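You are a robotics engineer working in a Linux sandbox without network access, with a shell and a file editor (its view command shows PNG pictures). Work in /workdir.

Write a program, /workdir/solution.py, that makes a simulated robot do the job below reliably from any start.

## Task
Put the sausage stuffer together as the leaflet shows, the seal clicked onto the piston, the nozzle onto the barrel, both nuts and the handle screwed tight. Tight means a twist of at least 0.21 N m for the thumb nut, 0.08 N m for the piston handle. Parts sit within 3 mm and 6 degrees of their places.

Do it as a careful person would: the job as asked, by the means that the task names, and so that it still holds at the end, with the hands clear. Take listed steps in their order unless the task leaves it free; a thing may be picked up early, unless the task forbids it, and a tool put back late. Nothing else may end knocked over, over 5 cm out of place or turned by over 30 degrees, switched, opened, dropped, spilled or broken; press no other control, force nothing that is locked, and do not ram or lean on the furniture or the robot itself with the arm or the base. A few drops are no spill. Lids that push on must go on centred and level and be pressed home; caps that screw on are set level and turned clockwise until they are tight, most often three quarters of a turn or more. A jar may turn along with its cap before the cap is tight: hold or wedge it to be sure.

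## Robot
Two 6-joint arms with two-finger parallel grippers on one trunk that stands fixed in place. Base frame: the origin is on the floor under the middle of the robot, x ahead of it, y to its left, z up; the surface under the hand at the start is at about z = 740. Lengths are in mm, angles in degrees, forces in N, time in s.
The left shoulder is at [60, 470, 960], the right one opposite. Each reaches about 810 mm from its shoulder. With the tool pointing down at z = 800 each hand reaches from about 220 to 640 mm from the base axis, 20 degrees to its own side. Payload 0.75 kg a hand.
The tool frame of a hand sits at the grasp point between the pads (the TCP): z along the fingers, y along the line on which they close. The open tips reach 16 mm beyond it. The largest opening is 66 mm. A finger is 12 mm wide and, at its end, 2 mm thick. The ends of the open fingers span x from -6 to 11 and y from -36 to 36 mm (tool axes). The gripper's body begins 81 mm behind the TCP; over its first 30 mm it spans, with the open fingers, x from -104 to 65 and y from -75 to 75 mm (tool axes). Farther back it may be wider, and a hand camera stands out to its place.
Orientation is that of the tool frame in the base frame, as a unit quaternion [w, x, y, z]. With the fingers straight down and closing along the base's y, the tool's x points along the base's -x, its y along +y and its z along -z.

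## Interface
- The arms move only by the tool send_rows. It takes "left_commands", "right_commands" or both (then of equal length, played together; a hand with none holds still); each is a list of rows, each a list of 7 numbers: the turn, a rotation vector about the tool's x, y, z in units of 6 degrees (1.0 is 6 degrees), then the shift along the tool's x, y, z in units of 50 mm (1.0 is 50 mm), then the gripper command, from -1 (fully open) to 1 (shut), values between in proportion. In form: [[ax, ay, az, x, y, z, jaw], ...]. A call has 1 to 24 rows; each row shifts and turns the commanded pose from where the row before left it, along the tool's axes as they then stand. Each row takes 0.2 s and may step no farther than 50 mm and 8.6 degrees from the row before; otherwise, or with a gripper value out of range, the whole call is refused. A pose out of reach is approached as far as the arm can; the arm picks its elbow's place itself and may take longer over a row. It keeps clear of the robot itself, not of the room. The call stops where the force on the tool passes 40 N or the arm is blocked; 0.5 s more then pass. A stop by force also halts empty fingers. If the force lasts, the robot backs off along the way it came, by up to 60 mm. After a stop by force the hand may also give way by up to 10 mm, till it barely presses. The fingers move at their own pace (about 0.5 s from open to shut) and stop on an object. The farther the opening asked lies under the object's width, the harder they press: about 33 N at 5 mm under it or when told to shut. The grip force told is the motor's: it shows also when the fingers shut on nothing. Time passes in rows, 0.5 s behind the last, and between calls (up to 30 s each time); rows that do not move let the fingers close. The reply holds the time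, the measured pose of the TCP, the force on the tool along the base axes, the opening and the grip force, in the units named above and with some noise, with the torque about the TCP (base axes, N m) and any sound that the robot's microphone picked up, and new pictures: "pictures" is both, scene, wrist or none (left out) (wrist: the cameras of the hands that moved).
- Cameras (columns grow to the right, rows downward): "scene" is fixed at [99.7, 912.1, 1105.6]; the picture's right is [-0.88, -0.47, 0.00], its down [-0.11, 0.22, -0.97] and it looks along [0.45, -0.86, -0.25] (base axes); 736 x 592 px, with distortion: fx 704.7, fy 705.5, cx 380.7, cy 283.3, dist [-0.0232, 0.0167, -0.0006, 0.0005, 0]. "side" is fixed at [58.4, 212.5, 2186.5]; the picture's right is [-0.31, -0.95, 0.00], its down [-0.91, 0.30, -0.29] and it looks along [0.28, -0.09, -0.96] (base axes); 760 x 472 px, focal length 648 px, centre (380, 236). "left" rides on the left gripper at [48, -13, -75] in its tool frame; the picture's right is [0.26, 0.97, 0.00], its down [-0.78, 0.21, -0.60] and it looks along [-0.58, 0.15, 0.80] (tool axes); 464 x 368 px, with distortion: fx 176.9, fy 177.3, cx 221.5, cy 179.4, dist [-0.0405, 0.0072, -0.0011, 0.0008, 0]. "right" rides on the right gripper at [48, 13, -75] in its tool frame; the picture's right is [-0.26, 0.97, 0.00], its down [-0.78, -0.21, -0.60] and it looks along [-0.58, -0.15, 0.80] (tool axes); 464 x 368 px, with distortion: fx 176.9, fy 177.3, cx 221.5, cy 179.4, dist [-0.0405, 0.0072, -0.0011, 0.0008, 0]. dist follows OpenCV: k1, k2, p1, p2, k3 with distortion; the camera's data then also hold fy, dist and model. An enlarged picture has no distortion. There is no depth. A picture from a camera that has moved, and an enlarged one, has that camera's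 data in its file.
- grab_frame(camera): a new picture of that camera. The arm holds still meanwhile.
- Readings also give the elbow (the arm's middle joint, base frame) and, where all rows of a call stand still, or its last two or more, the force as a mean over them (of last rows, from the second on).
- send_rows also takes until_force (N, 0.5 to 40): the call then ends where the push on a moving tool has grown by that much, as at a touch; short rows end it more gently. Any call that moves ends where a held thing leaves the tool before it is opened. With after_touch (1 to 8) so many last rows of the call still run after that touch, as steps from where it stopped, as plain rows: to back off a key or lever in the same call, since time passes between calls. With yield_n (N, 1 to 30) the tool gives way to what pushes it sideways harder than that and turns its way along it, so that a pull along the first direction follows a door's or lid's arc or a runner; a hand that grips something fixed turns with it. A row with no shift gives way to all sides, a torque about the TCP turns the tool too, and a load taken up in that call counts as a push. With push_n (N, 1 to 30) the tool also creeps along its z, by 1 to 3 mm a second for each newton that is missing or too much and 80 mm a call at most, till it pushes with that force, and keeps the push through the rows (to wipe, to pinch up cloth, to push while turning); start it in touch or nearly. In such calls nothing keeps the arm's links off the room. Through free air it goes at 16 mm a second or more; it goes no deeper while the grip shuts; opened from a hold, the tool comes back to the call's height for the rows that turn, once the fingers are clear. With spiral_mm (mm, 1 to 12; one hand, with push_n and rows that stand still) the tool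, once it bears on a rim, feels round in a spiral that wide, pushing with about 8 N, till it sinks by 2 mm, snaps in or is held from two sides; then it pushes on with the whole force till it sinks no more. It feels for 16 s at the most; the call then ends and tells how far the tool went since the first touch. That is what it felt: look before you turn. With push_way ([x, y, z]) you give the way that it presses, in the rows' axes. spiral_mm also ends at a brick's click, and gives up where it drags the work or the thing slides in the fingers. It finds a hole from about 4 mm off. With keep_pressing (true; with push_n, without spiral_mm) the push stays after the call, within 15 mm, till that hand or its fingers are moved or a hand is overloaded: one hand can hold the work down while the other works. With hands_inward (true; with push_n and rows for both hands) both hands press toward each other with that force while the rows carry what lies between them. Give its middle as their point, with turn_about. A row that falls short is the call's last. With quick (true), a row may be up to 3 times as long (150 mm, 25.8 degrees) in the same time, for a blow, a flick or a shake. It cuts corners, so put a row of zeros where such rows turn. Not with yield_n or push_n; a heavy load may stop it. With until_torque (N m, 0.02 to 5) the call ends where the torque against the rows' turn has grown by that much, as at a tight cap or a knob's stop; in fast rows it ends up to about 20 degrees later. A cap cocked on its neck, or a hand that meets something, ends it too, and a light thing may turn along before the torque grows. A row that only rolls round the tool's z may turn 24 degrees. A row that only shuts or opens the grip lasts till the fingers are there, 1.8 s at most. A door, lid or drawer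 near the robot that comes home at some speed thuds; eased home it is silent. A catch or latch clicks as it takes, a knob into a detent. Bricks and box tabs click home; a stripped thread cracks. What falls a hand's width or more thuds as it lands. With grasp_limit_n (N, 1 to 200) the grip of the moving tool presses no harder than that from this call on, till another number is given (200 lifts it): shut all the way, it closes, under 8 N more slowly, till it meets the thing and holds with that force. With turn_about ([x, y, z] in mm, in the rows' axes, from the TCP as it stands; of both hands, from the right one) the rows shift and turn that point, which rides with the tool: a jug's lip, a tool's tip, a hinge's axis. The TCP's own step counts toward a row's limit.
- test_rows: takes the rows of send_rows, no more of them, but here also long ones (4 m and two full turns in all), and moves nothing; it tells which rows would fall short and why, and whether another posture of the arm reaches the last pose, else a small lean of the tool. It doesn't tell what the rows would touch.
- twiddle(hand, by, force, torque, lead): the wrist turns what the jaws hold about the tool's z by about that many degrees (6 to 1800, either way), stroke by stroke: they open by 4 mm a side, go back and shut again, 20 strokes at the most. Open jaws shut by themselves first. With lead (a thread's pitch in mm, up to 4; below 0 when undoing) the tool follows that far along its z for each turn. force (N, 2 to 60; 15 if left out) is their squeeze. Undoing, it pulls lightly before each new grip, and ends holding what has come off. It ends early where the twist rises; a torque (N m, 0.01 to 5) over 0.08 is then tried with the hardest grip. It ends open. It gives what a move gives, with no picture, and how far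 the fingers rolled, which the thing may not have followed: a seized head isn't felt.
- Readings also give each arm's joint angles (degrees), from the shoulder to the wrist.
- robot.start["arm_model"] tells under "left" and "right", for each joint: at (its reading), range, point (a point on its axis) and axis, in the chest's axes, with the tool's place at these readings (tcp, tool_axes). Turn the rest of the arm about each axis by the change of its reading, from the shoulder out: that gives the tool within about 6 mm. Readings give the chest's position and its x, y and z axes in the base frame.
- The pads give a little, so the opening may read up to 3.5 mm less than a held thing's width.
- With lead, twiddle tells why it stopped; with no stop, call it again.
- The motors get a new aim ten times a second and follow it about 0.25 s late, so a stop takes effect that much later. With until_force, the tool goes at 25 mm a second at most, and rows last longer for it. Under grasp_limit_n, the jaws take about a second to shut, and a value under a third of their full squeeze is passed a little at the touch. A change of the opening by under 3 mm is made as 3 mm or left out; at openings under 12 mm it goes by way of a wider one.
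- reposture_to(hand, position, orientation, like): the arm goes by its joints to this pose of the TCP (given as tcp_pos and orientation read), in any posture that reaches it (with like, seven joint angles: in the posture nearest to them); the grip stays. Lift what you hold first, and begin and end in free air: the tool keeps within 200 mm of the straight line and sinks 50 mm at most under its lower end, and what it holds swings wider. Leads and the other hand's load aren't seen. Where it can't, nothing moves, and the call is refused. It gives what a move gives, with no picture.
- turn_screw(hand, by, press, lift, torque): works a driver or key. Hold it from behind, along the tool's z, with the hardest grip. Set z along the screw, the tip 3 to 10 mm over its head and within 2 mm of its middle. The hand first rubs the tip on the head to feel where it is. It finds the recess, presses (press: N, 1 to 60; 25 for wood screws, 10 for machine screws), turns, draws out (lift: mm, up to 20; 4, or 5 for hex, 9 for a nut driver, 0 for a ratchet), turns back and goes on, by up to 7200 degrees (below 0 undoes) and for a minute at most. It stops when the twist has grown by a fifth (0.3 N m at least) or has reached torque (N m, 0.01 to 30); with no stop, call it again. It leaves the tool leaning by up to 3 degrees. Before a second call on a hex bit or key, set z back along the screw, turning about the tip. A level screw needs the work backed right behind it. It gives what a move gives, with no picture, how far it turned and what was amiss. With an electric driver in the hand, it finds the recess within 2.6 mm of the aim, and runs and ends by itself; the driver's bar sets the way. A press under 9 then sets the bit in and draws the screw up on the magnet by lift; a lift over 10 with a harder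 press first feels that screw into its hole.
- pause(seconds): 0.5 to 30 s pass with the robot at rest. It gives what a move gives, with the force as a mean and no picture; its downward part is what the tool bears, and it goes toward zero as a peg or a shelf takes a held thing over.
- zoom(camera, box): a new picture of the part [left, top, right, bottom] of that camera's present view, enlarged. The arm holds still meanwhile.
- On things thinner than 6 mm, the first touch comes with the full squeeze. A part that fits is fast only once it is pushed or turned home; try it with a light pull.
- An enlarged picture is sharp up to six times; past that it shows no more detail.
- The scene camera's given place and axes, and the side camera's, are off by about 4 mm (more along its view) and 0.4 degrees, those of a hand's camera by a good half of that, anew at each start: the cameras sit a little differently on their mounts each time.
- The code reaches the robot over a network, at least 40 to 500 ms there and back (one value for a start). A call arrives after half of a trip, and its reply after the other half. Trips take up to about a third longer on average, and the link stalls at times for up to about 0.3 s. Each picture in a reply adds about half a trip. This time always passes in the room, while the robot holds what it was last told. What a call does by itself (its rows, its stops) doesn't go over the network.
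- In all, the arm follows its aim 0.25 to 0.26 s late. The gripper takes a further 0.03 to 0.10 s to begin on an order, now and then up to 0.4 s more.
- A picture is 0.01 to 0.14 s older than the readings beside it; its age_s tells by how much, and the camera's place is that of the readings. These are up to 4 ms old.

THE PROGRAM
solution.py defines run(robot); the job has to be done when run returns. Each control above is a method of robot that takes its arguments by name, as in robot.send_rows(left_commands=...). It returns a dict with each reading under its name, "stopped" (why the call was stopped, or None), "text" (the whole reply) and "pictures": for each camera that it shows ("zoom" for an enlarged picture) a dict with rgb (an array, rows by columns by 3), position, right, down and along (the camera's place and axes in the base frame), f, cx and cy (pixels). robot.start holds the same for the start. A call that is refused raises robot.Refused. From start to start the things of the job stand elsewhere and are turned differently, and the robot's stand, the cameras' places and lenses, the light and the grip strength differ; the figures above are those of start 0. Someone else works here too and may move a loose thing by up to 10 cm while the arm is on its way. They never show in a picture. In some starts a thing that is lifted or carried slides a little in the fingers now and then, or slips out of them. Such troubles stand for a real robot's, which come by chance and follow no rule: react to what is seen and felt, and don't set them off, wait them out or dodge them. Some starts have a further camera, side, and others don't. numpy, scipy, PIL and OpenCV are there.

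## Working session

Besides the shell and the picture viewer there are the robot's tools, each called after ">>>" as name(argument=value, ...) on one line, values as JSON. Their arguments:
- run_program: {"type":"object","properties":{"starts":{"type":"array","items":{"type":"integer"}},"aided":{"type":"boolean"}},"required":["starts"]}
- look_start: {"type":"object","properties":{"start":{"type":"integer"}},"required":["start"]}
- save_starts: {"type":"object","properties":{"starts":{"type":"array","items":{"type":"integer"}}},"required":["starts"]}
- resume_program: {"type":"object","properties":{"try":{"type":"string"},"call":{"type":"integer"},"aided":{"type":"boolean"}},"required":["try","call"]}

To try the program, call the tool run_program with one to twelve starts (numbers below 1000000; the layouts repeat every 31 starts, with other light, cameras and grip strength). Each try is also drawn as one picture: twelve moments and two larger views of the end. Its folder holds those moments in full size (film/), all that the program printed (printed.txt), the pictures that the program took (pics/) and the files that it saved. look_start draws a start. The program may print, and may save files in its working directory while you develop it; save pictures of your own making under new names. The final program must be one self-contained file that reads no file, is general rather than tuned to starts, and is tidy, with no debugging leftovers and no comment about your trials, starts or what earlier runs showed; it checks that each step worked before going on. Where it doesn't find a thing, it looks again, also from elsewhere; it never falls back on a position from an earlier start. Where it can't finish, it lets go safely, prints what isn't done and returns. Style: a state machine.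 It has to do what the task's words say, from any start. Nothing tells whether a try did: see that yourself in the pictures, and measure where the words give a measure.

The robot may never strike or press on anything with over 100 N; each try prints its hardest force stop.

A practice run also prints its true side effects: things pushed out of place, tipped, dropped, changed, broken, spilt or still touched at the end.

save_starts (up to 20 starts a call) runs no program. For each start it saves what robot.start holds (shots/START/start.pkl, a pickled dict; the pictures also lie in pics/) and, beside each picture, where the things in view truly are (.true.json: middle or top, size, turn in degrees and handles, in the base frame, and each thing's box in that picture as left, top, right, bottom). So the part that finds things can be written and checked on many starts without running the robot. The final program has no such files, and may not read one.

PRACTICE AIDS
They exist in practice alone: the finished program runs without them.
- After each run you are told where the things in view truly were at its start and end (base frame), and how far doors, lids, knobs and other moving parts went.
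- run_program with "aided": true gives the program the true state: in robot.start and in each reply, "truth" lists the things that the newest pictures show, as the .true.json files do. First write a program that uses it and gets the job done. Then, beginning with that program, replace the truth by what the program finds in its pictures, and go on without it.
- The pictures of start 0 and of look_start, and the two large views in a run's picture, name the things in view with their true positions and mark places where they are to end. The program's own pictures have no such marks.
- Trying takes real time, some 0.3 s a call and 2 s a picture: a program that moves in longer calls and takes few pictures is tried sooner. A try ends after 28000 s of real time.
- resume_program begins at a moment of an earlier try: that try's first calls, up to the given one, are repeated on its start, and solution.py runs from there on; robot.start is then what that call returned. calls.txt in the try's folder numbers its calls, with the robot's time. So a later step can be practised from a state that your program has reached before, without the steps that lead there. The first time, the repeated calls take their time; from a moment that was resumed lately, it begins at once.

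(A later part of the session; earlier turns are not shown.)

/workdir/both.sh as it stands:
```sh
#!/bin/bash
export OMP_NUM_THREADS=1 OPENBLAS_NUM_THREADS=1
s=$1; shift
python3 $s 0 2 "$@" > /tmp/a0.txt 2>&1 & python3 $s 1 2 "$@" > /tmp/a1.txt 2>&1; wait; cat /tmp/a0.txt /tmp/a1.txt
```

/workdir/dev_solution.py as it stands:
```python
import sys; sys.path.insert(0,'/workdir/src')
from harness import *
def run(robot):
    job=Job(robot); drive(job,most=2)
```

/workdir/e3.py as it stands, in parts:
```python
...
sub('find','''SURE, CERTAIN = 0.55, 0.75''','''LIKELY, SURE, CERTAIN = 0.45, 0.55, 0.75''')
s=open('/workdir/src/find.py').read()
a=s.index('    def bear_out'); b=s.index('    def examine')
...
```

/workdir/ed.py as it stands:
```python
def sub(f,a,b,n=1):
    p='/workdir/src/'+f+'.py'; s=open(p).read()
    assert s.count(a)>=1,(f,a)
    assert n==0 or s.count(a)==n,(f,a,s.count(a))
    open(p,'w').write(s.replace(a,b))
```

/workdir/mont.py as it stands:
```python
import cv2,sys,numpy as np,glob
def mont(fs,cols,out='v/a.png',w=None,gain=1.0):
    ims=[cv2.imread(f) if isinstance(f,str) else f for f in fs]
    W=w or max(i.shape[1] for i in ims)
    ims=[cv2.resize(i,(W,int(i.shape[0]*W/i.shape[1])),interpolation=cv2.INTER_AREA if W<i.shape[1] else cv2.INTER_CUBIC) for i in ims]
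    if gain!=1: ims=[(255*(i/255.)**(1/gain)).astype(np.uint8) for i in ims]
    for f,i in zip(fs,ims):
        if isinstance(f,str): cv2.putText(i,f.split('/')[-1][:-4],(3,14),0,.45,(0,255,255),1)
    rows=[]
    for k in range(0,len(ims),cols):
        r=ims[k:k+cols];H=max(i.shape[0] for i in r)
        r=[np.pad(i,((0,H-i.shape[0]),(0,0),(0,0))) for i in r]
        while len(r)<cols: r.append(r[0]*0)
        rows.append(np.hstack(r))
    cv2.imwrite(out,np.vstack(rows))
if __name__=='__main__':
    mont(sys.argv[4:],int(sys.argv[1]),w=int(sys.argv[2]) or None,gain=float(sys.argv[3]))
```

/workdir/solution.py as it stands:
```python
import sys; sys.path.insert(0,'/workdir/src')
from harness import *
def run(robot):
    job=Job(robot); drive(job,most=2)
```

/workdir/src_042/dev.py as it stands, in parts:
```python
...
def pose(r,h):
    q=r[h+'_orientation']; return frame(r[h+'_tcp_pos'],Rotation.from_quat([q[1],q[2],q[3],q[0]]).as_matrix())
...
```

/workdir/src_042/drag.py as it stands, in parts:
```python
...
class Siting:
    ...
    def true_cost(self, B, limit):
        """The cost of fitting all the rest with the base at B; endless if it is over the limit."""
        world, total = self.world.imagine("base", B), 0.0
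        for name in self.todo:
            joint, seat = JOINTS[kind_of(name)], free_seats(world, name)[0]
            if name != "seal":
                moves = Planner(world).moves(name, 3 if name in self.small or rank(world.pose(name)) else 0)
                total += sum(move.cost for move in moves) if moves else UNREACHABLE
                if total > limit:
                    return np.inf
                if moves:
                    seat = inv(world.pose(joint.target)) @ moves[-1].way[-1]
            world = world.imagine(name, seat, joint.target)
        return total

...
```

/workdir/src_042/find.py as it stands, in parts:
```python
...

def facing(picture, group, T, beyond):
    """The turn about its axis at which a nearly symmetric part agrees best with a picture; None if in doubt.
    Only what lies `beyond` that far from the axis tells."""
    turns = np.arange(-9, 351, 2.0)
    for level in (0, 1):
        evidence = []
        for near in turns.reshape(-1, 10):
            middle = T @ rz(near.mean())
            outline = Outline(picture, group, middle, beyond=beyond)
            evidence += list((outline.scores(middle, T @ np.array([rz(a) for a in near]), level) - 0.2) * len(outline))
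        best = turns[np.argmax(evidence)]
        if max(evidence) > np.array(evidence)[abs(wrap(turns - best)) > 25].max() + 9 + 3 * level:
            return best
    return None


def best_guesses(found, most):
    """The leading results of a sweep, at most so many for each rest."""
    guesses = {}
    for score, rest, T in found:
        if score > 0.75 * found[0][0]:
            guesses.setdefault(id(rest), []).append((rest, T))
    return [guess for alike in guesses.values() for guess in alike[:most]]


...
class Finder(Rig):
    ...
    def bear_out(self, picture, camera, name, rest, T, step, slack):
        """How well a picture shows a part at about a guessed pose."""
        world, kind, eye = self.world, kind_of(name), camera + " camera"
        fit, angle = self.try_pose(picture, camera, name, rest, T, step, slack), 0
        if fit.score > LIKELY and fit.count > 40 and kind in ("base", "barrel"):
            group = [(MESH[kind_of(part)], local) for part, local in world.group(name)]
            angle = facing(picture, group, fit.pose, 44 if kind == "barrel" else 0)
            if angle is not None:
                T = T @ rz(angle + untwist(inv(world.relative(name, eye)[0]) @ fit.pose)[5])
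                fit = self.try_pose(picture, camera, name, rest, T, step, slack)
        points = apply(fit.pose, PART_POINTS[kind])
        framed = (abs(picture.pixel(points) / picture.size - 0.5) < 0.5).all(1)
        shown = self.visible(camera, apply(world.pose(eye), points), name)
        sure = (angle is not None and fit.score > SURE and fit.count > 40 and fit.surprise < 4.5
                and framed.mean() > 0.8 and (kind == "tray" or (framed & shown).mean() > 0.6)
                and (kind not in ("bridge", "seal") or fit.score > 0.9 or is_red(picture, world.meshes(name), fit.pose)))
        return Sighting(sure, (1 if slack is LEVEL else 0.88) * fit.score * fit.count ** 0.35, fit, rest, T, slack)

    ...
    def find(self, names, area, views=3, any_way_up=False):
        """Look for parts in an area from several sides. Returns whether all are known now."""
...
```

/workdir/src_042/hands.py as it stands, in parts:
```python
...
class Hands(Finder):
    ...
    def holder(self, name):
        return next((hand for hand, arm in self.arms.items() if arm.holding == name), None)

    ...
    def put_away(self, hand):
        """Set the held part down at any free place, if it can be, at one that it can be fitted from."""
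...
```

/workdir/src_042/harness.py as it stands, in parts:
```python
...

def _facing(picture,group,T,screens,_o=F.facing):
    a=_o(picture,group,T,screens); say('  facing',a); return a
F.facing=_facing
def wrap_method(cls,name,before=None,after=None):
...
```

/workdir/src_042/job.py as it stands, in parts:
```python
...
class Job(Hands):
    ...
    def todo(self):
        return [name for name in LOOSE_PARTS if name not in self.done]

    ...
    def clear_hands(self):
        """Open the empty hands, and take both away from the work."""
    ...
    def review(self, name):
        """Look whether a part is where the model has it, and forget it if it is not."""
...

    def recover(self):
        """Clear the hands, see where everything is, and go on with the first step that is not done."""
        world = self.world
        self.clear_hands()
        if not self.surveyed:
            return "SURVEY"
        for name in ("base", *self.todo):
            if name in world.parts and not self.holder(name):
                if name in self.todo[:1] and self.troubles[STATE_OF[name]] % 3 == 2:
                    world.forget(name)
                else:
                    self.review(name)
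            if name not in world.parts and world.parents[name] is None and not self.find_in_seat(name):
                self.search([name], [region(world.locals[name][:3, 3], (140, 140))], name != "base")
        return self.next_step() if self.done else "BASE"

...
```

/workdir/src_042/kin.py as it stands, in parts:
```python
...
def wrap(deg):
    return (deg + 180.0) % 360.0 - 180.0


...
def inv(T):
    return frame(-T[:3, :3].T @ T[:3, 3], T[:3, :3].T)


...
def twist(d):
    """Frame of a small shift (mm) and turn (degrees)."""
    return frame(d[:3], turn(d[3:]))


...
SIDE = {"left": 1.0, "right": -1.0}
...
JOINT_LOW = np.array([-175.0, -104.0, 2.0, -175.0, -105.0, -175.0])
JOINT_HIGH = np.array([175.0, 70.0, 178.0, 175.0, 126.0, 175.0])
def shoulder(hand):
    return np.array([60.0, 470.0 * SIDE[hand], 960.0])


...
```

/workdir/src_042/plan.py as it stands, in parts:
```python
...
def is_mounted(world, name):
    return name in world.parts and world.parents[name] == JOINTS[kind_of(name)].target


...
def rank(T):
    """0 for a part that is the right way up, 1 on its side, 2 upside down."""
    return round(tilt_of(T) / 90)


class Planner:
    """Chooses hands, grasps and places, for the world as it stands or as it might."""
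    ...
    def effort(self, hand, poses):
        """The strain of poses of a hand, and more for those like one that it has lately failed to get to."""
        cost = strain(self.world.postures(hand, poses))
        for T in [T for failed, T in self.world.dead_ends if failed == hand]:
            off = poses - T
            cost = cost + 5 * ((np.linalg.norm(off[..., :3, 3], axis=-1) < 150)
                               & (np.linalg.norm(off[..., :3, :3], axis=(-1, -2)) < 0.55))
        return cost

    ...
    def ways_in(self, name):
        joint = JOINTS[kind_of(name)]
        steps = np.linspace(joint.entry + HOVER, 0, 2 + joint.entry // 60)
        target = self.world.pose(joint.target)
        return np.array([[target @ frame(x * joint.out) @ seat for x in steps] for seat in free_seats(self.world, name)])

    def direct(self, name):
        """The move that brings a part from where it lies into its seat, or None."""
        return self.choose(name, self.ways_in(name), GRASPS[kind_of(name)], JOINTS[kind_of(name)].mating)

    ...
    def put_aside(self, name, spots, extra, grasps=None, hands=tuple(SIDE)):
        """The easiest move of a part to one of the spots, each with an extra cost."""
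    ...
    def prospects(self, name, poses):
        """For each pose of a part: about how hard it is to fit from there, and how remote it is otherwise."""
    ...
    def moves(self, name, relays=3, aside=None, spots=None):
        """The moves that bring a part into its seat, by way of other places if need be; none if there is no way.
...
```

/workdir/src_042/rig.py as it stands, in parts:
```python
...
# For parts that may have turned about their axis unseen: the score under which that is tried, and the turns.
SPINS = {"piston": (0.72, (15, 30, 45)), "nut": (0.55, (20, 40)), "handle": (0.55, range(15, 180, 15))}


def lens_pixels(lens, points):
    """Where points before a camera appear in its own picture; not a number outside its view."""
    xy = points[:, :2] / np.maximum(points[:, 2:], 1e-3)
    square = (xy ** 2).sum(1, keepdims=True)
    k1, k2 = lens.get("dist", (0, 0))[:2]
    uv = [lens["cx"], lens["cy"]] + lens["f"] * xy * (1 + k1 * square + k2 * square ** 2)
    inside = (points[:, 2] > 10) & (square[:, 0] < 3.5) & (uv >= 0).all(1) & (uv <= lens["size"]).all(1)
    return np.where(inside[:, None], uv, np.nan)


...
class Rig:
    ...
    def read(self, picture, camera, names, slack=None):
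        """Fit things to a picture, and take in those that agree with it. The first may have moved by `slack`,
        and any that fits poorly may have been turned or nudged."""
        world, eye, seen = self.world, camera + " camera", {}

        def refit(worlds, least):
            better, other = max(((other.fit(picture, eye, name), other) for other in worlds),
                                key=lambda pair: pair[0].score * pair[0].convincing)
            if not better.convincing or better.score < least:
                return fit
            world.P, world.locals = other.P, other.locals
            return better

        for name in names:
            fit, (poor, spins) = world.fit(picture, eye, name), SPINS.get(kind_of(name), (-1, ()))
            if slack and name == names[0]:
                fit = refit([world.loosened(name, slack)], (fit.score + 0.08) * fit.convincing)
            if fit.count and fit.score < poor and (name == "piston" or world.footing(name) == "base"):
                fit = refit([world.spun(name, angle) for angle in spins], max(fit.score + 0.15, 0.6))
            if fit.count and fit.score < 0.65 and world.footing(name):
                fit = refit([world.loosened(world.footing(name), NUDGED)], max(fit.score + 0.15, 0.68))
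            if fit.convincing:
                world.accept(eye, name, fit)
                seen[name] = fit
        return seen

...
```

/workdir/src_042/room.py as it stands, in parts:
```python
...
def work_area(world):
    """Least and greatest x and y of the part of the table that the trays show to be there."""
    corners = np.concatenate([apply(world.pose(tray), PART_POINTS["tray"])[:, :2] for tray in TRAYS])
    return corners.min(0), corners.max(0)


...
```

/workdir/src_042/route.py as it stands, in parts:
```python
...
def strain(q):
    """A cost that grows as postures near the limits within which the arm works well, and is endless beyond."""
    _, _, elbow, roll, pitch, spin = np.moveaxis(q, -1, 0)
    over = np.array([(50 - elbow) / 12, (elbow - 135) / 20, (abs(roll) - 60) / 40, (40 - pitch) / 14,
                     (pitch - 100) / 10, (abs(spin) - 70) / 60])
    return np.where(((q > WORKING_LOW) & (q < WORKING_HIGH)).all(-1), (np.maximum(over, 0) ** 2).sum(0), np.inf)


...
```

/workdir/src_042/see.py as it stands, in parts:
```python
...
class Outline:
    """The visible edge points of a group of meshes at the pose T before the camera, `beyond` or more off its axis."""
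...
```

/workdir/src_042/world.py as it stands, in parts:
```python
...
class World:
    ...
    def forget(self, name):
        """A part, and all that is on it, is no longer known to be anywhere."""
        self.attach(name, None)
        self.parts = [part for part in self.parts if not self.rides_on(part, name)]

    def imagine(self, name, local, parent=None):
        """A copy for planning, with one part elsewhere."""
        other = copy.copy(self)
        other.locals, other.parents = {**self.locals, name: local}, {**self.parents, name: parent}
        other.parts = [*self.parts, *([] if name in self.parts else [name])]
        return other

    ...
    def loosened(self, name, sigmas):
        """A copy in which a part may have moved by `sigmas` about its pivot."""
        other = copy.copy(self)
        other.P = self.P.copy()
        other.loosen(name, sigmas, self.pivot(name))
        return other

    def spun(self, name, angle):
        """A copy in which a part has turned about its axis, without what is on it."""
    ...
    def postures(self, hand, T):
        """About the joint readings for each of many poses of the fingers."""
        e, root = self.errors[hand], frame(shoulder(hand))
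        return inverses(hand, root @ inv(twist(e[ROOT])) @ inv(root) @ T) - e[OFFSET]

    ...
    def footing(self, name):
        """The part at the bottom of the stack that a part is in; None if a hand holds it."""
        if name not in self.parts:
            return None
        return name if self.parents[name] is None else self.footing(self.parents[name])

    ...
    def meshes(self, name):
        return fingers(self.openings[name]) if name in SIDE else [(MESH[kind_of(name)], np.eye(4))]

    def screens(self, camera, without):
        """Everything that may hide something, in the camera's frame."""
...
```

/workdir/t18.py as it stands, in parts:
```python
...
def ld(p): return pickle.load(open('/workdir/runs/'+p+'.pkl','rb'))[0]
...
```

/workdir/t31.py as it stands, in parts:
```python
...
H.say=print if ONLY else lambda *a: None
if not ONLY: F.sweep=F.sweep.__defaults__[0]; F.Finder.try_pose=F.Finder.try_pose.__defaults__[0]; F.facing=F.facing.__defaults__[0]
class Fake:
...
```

```bash
cd /workdir && grep -v '^  pic\|SAVED\|gripped' runs/043_start29/log.txt | cut -c1-210 | head -70; grep -n "facing\| base " runs/043_start29/log.txt | head -14 | cut -c1-170
```

```text
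STATE SURVEY clock 0 real 0
  facing -1.0
  facing 249.0
  facing 247.0
  facing 97.0
  facing 95.0
STATE BASE clock 61 real 103
 REACH base right cost 4.4 lean 55 (514.0 -180.8 740.0 | yaw 10.8 tilt 0.1) to (431.6 -184.1 740.0 | yaw 55.9 tilt 0.0) call 43
 DRAGGED (435.8 -183.5 739.9 | yaw 56.0 tilt 0.1) planned (431.6 -184.1 740.0 | yaw 55.9 tilt 0.0)
STATE BASE clock 102 real 163
 REACH base right cost 1.1 lean 50 (435.8 -183.5 739.9 | yaw 56.0 tilt 0.1) to (445.4 -269.8 740.0 | yaw 106.9 tilt 0.0) call 63
 DRAGGED (433.0 -262.8 740.2 | yaw 103.5 tilt 0.1) planned (445.4 -269.8 740.0 | yaw 106.9 tilt 0.0)
STATE BASE clock 137 real 214
 REACH base right cost 0.5 lean 50 (433.0 -262.8 740.2 | yaw 103.5 tilt 0.1) to (496.9 -192.8 740.0 | yaw 55.5 tilt 0.0) call 82
 DRAGGED (487.8 -186.6 740.0 | yaw 54.0 tilt 0.0) planned (496.9 -192.8 740.0 | yaw 55.5 tilt 0.0)
STATE BASE clock 160 real 250
 REACH base right cost 0.7 lean 50 (487.8 -186.6 740.0 | yaw 54.0 tilt 0.0) to (434.6 -163.7 740.0 | yaw 60.7 tilt 0.0) call 98
 DRAGGED (443.4 -169.3 739.9 | yaw 63.6 tilt 0.1) planned (434.6 -163.7 740.0 | yaw 60.7 tilt 0.0)
STATE BASE clock 197 real 304
 REACH base right cost 0.5 lean 50 (443.4 -169.3 739.9 | yaw 63.6 tilt 0.1) to (438.7 -151.2 740.0 | yaw 73.4 tilt 0.0) call 114
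 DRAGGED (442.2 -150.2 740.0 | yaw 74.8 tilt 0.2) planned (438.7 -151.2 740.0 | yaw 73.4 tilt 0.0)
STATE BASE clock 230 real 357
 REACH base right cost 0.2 lean 50 (442.2 -150.2 740.0 | yaw 74.8 tilt 0.2) to (424.3 -117.8 740.0 | yaw 94.5 tilt 0.0) call 129
 DRAGGED (428.5 -115.7 739.9 | yaw 95.8 tilt 0.1) planned (424.3 -117.8 740.0 | yaw 94.5 tilt 0.0)
STATE BASE clock 254 real 393
 REACH base right cost 0.5 lean 50 (428.5 -115.7 739.9 | yaw 95.8 tilt 0.1) to (425.0 -108.2 740.0 | yaw 90.5 tilt 0.0) call 146
 DRAGGED (424.2 -108.7 740.2 | yaw 90.4 tilt 0.1) planned (425.0 -108.2 740.0 | yaw 90.5 tilt 0.0)
STATE BASE clock 286 real 440
STATE BARREL clock 286 real 441
 REACH barrel left cost 4.5 lean 30 (575.0 174.9 744.0 | yaw 179.6 tilt 0.1) to (424.1 -108.7 759.2 | yaw 90.4 tilt 0.1) call 161
 PUT left (568.0 176.6 744.0 | yaw 165.2 tilt 0.0)
 REACH barrel left cost 9.7 lean 30 (568.1 176.3 743.9 | yaw 165.0 tilt 0.1) to (424.0 -108.8 759.2 | yaw 90.4 tilt 0.1) call 186
 PUT left (568.0 176.6 744.0 | yaw 165.2 tilt 0.0)
 REACH barrel left cost 10.6 lean 30 (568.4 174.7 743.9 | yaw 165.1 tilt 0.1) to (424.0 -108.7 759.2 | yaw 90.4 tilt 0.1) call 211
 PUT left (557.4 136.9 744.0 | yaw 66.2 tilt 0.0)
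 REACH barrel left cost 13.9 lean 30 (556.8 136.7 744.0 | yaw 65.5 tilt 0.2) to (424.0 -108.6 759.2 | yaw 90.4 tilt 0.1) call 236
 PUT left (557.5 137.0 744.0 | yaw 66.2 tilt 0.0)
TROUBLE BARREL Trouble('the barrel could not be fetched') call 259
   at run > go > fit_barrel > bring
STATE RECOVER clock 413 real 626
 RECOVERED BASE barrel(556.7 135.8 743.9 | yaw 55.9 tilt 0.3); first nut(386.5 265.7 741.0 | yaw 1.2 tilt 8.0)
STATE BASE clock 428 real 653
STATE BARREL clock 428 real 653
 REACH barrel left cost 14.8 lean 30 (556.7 135.8 743.9 | yaw 55.9 tilt 0.3) to (423.9 -108.5 759.2 | yaw 90.4 tilt 0.1) call 276
 PUT left (592.3 137.8 744.0 | yaw 101.3 tilt 0.0)
 REACH barrel left cost 19.3 lean 30 (592.4 138.2 744.0 | yaw 101.8 tilt 0.0) to (423.9 -108.5 759.2 | yaw 90.5 tilt 0.1) call 298
 PUT left (557.9 136.9 744.0 | yaw 66.2 tilt 0.0)
 REACH barrel left cost 19.7 lean 30 (558.1 136.7 744.0 | yaw 66.7 tilt 0.2) to (423.9 -108.4 759.2 | yaw 90.4 tilt 0.1) call 323
 PUT left (592.3 137.6 744.0 | yaw 101.3 tilt 0.0)
 REACH barrel left cost 24.3 lean 30 (592.2 137.2 744.0 | yaw 101.8 tilt 0.1) to (423.9 -108.4 759.2 | yaw 90.5 tilt 0.1) call 354
 PUT left (558.0 136.9 744.0 | yaw 66.2 tilt 0.0)
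TROUBLE BARREL Trouble('the barrel could not be fetched') call 375
   at run > go > fit_barrel > bring
STATE RECOVER clock 556 real 823
  facing 151.0
  facing 149.0
  facing 119.0
  facing 117.0
  facing 185.0
  facing 185.0
  facing None
  facing None
  facing 23.0
  facing 25.0
  facing 181.0
  facing 183.0
  facing 153.0
  facing 149.0
  facing 237.0
  facing 237.0
3:  pic 1 sweep scene base f=1560 step 10.9 0.4s: 1.91 (510 -193); 0.85 (543 -152); 0.70 (435 -5)
4:  pic 2 try scene base tilt0 level f=2951 score 0.85 n1073 s1.5 (522.5 -177.4 727.8 | yaw 11.0 tilt 0.3)
5:  facing -1.0
6:  pic 3 try scene base tilt0 level f=2951 score 0.86 n1078 s1.2 (519.7 -182.7 730.8 | yaw 10.8 tilt 0.2)
8:  pic 5 left f=330: base 0.75 n389 s1.6 w27 -11.5 5.5 -8.9 1.5 -1.2 -3.7
40:  facing 249.0
43:  facing 247.0
46:  facing 97.0
49:  facing 95.0
52:  pic 45 right f=291: base 0.86 n413 s1.1 w23 -8.6 -0.1 -4.4 -1.0 0.1 1.0
86: REACH base right cost 4.4 lean 55 (514.0 -180.8 740.0 | yaw 10.8 tilt 0.1) to (431.6 -184.1 740.0 | yaw 55.9 tilt 0.0) call 43
87:  pic 77 right f=262: base 0.84 n423 s1.3 w6 3.2 -2.5 1.1 0.2 -0.1 -0.2
88:  pic 78 right f=197: base 0.79 n414 s1.1 w2 -0.8 1.1 0.4 0.1 0.0 0.1
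89:  pic 79 right f=193: base 0.76 n415 s1.5 w1 -0.1 0.1 0.5 0.1 -0.0 0.0
```

```bash
cd /workdir && sed -n '420,663p' runs/042_start29/calls.txt | awk '{print}' | cut -c1-60 | sed -n '1p;60p;120p'; ls runs/042_start29/film; grep -n "pic" runs/043_start29/log.txt | sed -n '/barrel/p' | sed -n '12,24p' | cut -c1-160
```

```text
420 702.3 s send_rows
479 782.1 s send_rows
539 862.9 s send_rows
00_0s.png
01_25s.png
02_79s.png
03_115s.png
04_150s.png
05_235s.png
06_311s.png
07_433s.png
08_563s.png
09_699s.png
10_955s.png
11_1038s.png
47:  pic 41 try left barrel tilt0 level f=556 score 0.80 n509 s0.9 (578.1 173.3 744.8 | yaw 179.4 tilt 0.3)
48:  pic 42 try left barrel tilt0 lean f=556 score 0.70 n484 s0.4 (578.1 171.7 744.3 | yaw 82.4 tilt 1.1)
50:  pic 43 try left barrel tilt0 lean f=556 score 0.81 n505 s0.5 (578.1 173.3 744.7 | yaw 177.7 tilt 0.3)
159:  pic 112 left f=379: barrel 0.68 n421 s2.3 w6 -2.8 -3.9 1.6 -0.1 -0.1 0.5
160:  pic 113 left f=305: barrel 0.69 n396 s0.8 w3 0.3 -0.3 -0.5 -0.0 -0.1 -0.0
161:  pic 114 left f=321: barrel 0.67 n434 s0.8 w2 0.1 -0.0 -0.4 -0.0 -0.0 -0.0
163:  pic 115 left f=222: barrel 0.66 n324 s2.4 w13 -2.7 -5.1 -0.3 -1.7 1.8 3.0
165:  pic 116 left f=234: barrel 0.73 n339 s0.7 w6 0.2 -0.2 0.4 -0.1 0.1 0.2
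166:  pic 117 left f=309: barrel 0.68 n392 s0.6 w12 -0.2 0.2 -0.8 0.0 -0.2 -0.2
168:  pic 118 left f=385: barrel 0.72 n445 s0.6 w2 -0.4 -0.2 -0.0 0.0 0.0 0.0
169:  pic 119 left f=304: barrel 0.67 n398 s0.4 w2 -0.1 -0.1 0.2 0.0 0.0 0.0
170:  pic 120 left f=324: barrel 0.70 n434 s0.4 w2 0.1 -0.0 -0.1 -0.0 0.0 -0.0
172:  pic 121 left f=220: barrel 0.69 n320 s2.6 w12 -3.3 -6.4 -0.7 -2.1 1.8 3.6
```

```bash
cd /workdir && ls runs/042_start29/pics | grep png | awk -F_ '$1>405 && $1<450' | tr '\n' ' '; python3 mont.py 4 400 1 $(ls runs/042_start29/pics/*.png | awk -F/ '{split($4,a,"_"); if (a[1]>405 && a[1]<445) print}' | head -12)
```

```text
406_zoom.png 416_zoom.png 418_zoom.png 419_zoom.png 420_zoom.png 421_zoom.png 422_zoom.png 423_zoom.png 424_zoom.png 426_zoom.png 434_zoom.png 437_zoom.png 439_zoom.png 442_zoom.png 449_zoom.png 
```

View /workdir/v/a.png

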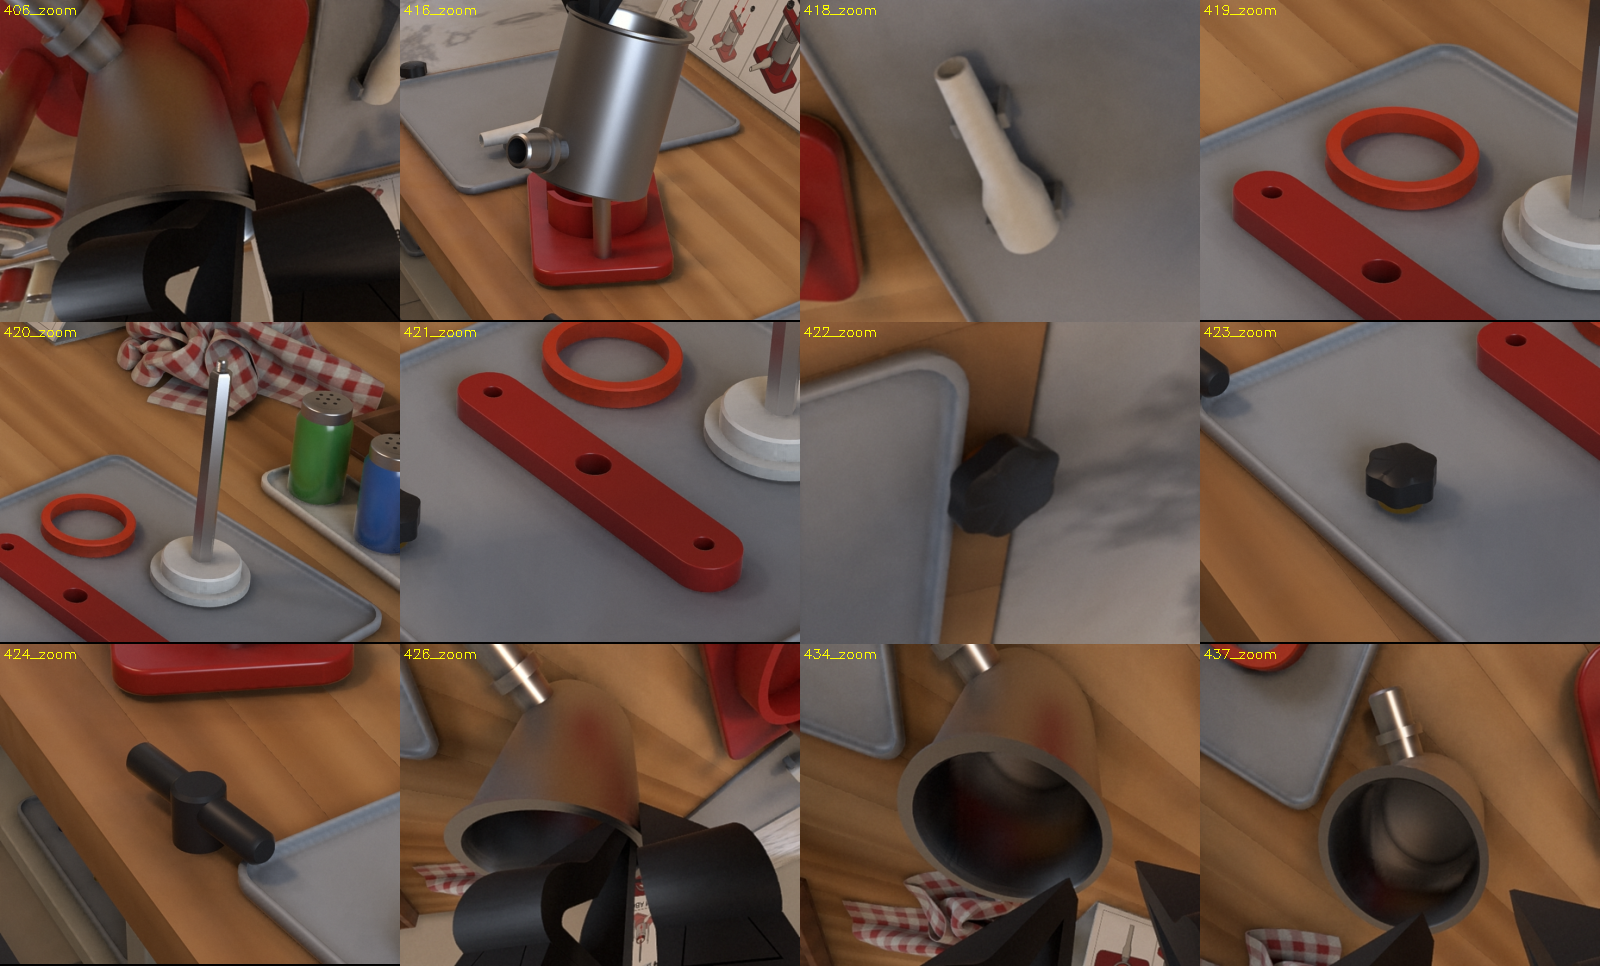

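```bash
cd /workdir && python3 mont.py 8 200 1 $(ls runs/042_start29/pics/*.png | awk -F/ '{split($4,a,"_"); if (a[1]>225 && a[1]<405) print}' | head -64)
```

```text
(no output)
```

View /workdir/v/a.png

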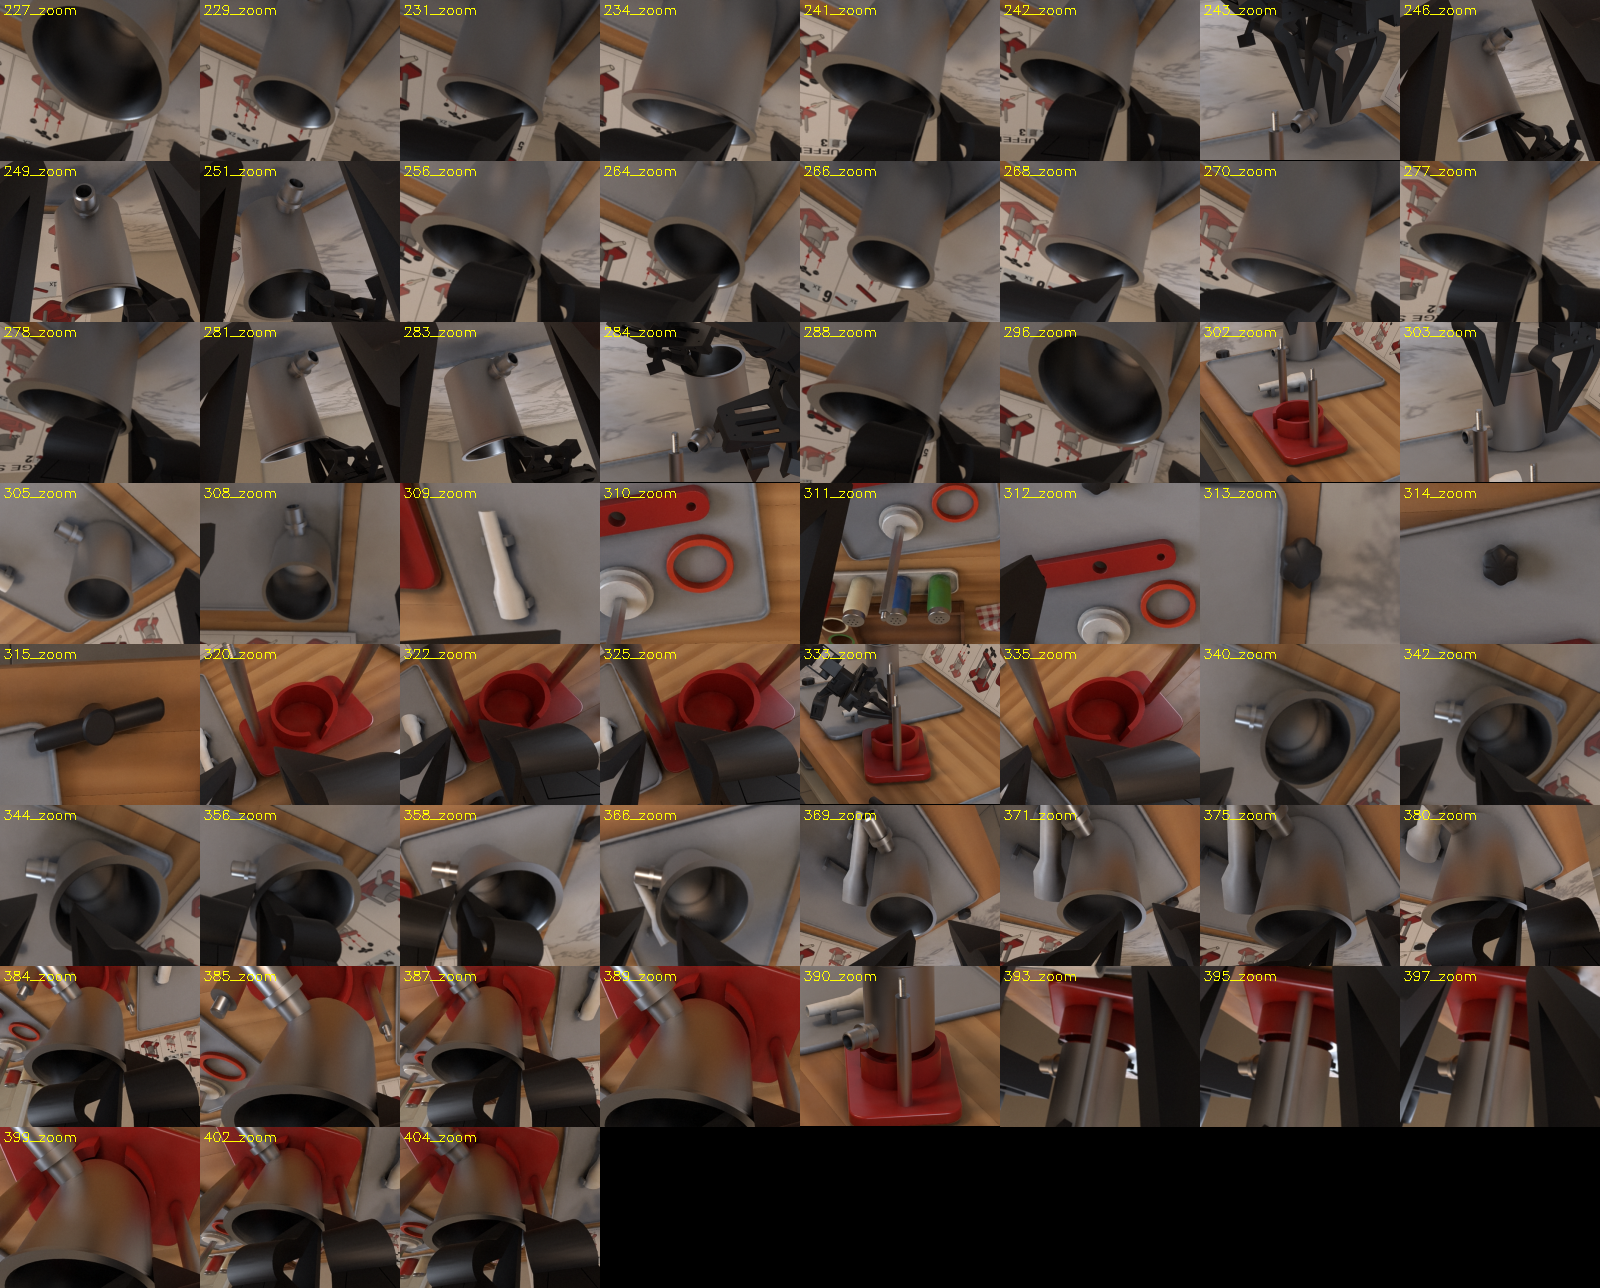

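```bash
cd /workdir && cat > t37.py <<'EOF'
exec(open('/workdir/t18.py').read().split("if __name__")[0])
job=ld('043_start29/state_161'); W=job.world
P=Planner(W); m=P.direct('barrel'); print(m.cost,m.hand,m.grasp.cost)
print(np.round(W.postures(m.hand,m.way@m.grasp.pose)), np.round(W.postures(m.hand,W.pose('barrel')@m.grasp.pose)))
for d in [(-2.7,-5.1,-.3,-1.7,1.8,3)]:
    print(np.round(W.postures(m.hand,m.way@inv(twist(np.array(d)))@m.grasp.pose)))
print(JOINT_LOW,JOINT_HIGH)
spots=P.spots('barrel'); on,rem=P.prospects('barrel',spots); print(np.sort(on)[:10])
for h in SIDE:
    G=np.array([g.pose for g in GRASPS['barrel']]); s=strain(W.postures(h,P.ways_in('barrel')@G[:,None,None])).max(2).min(1)+[g.cost for g in GRASPS['barrel']]; print(h,np.round(np.sort(s)[:8],1))
EOF
python3 t37.py; sed -n '/^def inverses/,/^def /p' src/kin.py
```

```text
4.523755813659846 left 2.25
[[57. 56. 34. -8. 61. 10.]
 [57. 57. 41. -8. 53. 11.]] [ 39.  47.  65. -33.  69.  92.]
[[56. 61. 24. -5. 69.  5.]
 [56. 60. 34. -5. 59.  6.]]
[-175. -104.    2. -175. -105. -175.] [175.  70. 178. 175. 126. 175.]
[0. 0. 0. 0. 0. 0. 0. 0. 0. 0.]
left [3.8 3.8 3.9 4.  4.9 5.2 5.6 6.4]
right [0. 0. 0. 0. 0. 0. 0. 0.]
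def inverses(hand, T):
    """Elbow-up joint angles for an array of tool frames; not a number where out of reach."""
    w = T[..., :3, 3] - WRIST_TO_TCP * T[..., :3, 2] - shoulder(hand)
    a, d = np.linalg.norm(UPPER_ARM), np.linalg.norm(w, axis=-1)
    d = np.where((d > 60) & (d < a + FOREARM - 0.5), d, np.nan)
    crank = math.atan2(UPPER_ARM[0], UPPER_ARM[2])
    waist = np.arctan2(w[..., 1], w[..., 0])
    upper = np.arccos(w[..., 2] / d) - np.arccos((a * a + d * d - FOREARM ** 2) / (2 * a * d)) - crank
    elbow = np.arccos((d * d - a * a - FOREARM ** 2) / (2 * a * FOREARM)) + crank
    x, y, z = T[..., 0, :3], T[..., 1, :3], T[..., 2, :3]
    c, s, dip = np.cos(waist)[..., None], np.sin(waist)[..., None], (upper + elbow)[..., None]
    outward, across = c * x + s * y, c * y - s * x
    along, normal = np.sin(dip) * outward + np.cos(dip) * z, np.sin(dip) * z - np.cos(dip) * outward
    roll, pitch = np.arctan2(across[..., 2], -normal[..., 2]), np.arccos(np.clip(along[..., 2], -1, 1))
    spin, sign = np.arctan2(along[..., 1], -along[..., 0]), -SIDE[hand]
    return np.degrees(np.stack([sign * waist, upper, elbow, sign * roll, pitch, sign * spin], -1))


def inverse(hand, T, near=None):
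```

```bash
cd /workdir && cat > e6.py <<'EOF'
from ed import sub
sub('plan','''        """The strain of poses of a hand, and more for those like one that it has lately failed to get to."""
        cost = strain(self.world.postures(hand, poses))
''','''        """The strain of poses of a hand, and more for those that leave the arm nothing in reserve
        or are like one that it has lately failed to get to."""
        q = self.world.postures(hand, poses)
        cost = strain(q) + (np.fmax(42 - q[..., 2], 0) / 3) ** 2
''')
sub('drag','''3 if name in self.small or rank(world.pose(name)) else 0)''','''3 if name in self.small or rank(world.pose(name)) else 1)''')
# facing moves to see.py
s=open('/workdir/src/find.py').read()
a=s.index('def facing('); b=s.index('def best_guesses')
f=s[a:b]; s=s[:a]+s[b:]
s=s.replace('angle = facing(picture, group, fit.pose, 44 if kind == "barrel" else 0)','angle = facing(picture, group, fit.pose, world.screens(eye, name) * (kind == "barrel"), PLAIN[kind])')
s=s.replace('kind in ("base", "barrel"):','kind in PLAIN:')
open('/workdir/src/find.py','w').write(s)
f=f.replace('def facing(picture, group, T, beyond):','def facing(picture, group, T, screens, beyond):').replace('Outline(picture, group, middle, beyond=beyond)','Outline(picture, group, middle, screens, beyond=beyond)')
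open('/workdir/src/see.py','a').write('\n\n'+f.rstrip('\n')+'\n')
sub('rig','''SPINS = {''','''SPINS = {''')
sub('rig','''

def lens_pixels''','''# For parts that look much the same from all sides: the radius within which nothing tells which way they face.
PLAIN = {"base": 0, "barrel": 44}


def lens_pixels''')
sub('rig','''            if fit.count and fit.score < 0.65 and world.footing(name):''','''            if fit.count and name == "barrel" and not is_mounted(world, name):
                angle = facing(picture, world.meshes(name), fit.pose, world.screens(eye, name), PLAIN[name])
                if angle is not None and abs(wrap(angle)) > 5:
                    fit = refit([world.loosened(name, slack or EXACT).spun(name, angle)], fit.score)
            if fit.count and fit.score < 0.65 and world.footing(name):''')
sub('job','''            if name in world.parts and not self.holder(name):
                if name in self.todo[:1] and self.troubles[STATE_OF[name]] % 3 == 2:
                    world.forget(name)
                else:
                    self.review(name)
''','''            if name in self.todo[:1] and self.troubles[STATE_OF[name]] % 3 == 2:
                self.start_afresh(name)
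            elif name in world.parts and not self.holder(name):
                self.review(name)
''')
sub('job','''    def recover(self):''','''    def start_afresh(self, name):
        """Give up what the model says about a part that keeps making trouble."""
        if self.holder(name):
            self.put_away(self.holder(name))
            self.clear_hands()
        self.world.forget(name)

    def recover(self):''')
sub('harness','''def _facing(picture,group,T,screens,_o=F.facing):
    a=_o(picture,group,T,screens); say('  facing',a); return a
F.facing=_facing''','''def _facing(picture,group,T,screens,beyond,_o=F.facing):
    a=_o(picture,group,T,screens,beyond); say('  pic facing',a); return a
F.facing=R.facing=_facing''')
EOF
python3 e6.py; sed -i 's/F.facing=F.facing.__defaults__\[0\]/F.facing=R.facing=F.facing.__defaults__[0]/' t31.py; python3 - <<'EOF'
s=open('/workdir/t37.py').read().split('for d in')[0]+'''
print([(m.hand,round(m.cost,1),fmt(m.way[-1])) for m in P.moves('barrel')]); print(work_area(W))
'''
exec(s)
EOF
time ./both.sh t27.py | sort -n | awk '{printf "%s:%s(%s %s %s) %s | ", $1,$3,substr($4,2),$5,$9,$NF}'
```

```text
10.888564520674112 left 2.25
[[57. 56. 34. -8. 61. 10.]
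 [57. 57. 41. -8. 53. 11.]] [ 39.  47.  65. -33.  69.  92.]
[('left', np.float64(10.9), '(424.1 -108.7 759.2 | yaw 90.4 tilt 0.1)')]
(array([ 325.33, -654.34]), array([676.25, 256.69]))
0:15.4(409.3 -55.8 45.9) 3s | 1:15.7(367.2 -40.1 54.3) 2s | 2:21.5(392.4 -61.1 -158.8) 3s | 3:18.7(501.0 -191.0 -170.0) 4s | 4:20.7(392.6 -40.2 -176.9) 3s | 5:19.0(391.8 -51.1 -173.8) 2s | 6:17.8(338.2 -55.8 74.5) 2s | 7:14.3(375.1 -36.1 18.7) 2s | 8:17.8(390.6 -51.2 -150.3) 3s | 9:23.3(338.8 -15.5 129.1) 3s | 10:16.1(296.9 -9.3 -11.8) 5s | 11:19.2(321.2 1.7 -2.7) 3s | 12:19.0(320.0 -18.9 66.1) 5s | 13:20.1(398.6 -60.3 -149.2) 6s | 14:18.3(318.5 -40.4 90.0) 2s | 15:18.7(357.7 -37.7 19.7) 2s | 16:42.4(382.2 60.2 -11.9) 8s | 17:28.9(340.7 -27.5 16.2) 6s | 18:26.9(385.2 95.2 112.6) 6s | 19:26.4(363.0 133.6 -58.7) 4s | 20:28.2(313.0 -20.6 122.1) 6s | 21:16.0(343.3 -70.6 52.9) 4s | 22:24.0(273.4 16.8 12.8) 3s | 23:20.2(368.9 -50.4 65.8) 3s | 24:27.0(312.6 7.2 -118.0) 6s | 25:26.2(333.1 -43.1 78.5) 6s | 26:14.9(399.7 -48.1 -158.5) 4s | 27:16.0(303.9 -76.5 -110.7) 3s | 28:28.1(354.9 55.1 20.9) 6s | 29:40.0(424.7 -179.8 82.8) 6s | 30:37.2(320.7 70.2 -31.4) 10s | 
real	1m15.805s
user	2m2.204s
sys	0m7.700s
```

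```bash
cd /workdir && python3 - <<'EOF'
s=open('/workdir/t37.py').read().split('for d in')[0]+'''
spots=P.spots('barrel'); on,rem=P.prospects('barrel',spots)
dl=np.linalg.norm(spots[:,:3,3]-shoulder('left'),axis=1)
ok=(dl<740)&(on<6); print(len(spots),ok.sum()); 
for T,o,d in list(zip(spots[ok],on[ok],dl[ok]))[:12]: print(fmt(T),round(o,1),round(d))
mv=P.put_aside('barrel',spots,on); print(mv and (mv.cost,mv.hand,fmt(mv.way[-1])))
if mv: print([(m.hand,m.cost) for m in Planner(W.imagine('barrel',mv.way[-1])).moves('barrel',0)])
'''
exec(s)
EOF
```

```text
10.888564520674112 left 2.25
[[57. 56. 34. -8. 61. 10.]
 [57. 57. 41. -8. 53. 11.]] [ 39.  47.  65. -33.  69.  92.]
963 0
(np.float64(7.860769446355052), 'left', '(417.0 142.2 744.0 | yaw 163.2 tilt 0.0)')
[('left', np.float64(11.030615426326994))]
```

```bash
cd /workdir && sed -i 's/most=2/most=5/' solution.py && cp solution.py dev_solution.py && python3 t31.py barrel
```

```text
Traceback (most recent call last):
  File "/workdir/t31.py", line 34, in <module>
    for run,name,c0,c1,p,sw in cases():
                               ~~~~~^^
  File "/workdir/t31.py", line 20, in cases
    L=open(run+'/log.txt').read().split('\n')
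      ~~~~^^^^^^^^^^^^^^^^
FileNotFoundError: [Errno 2] No such file or directory: '/workdir/runs/042_start10/log.txt'
```

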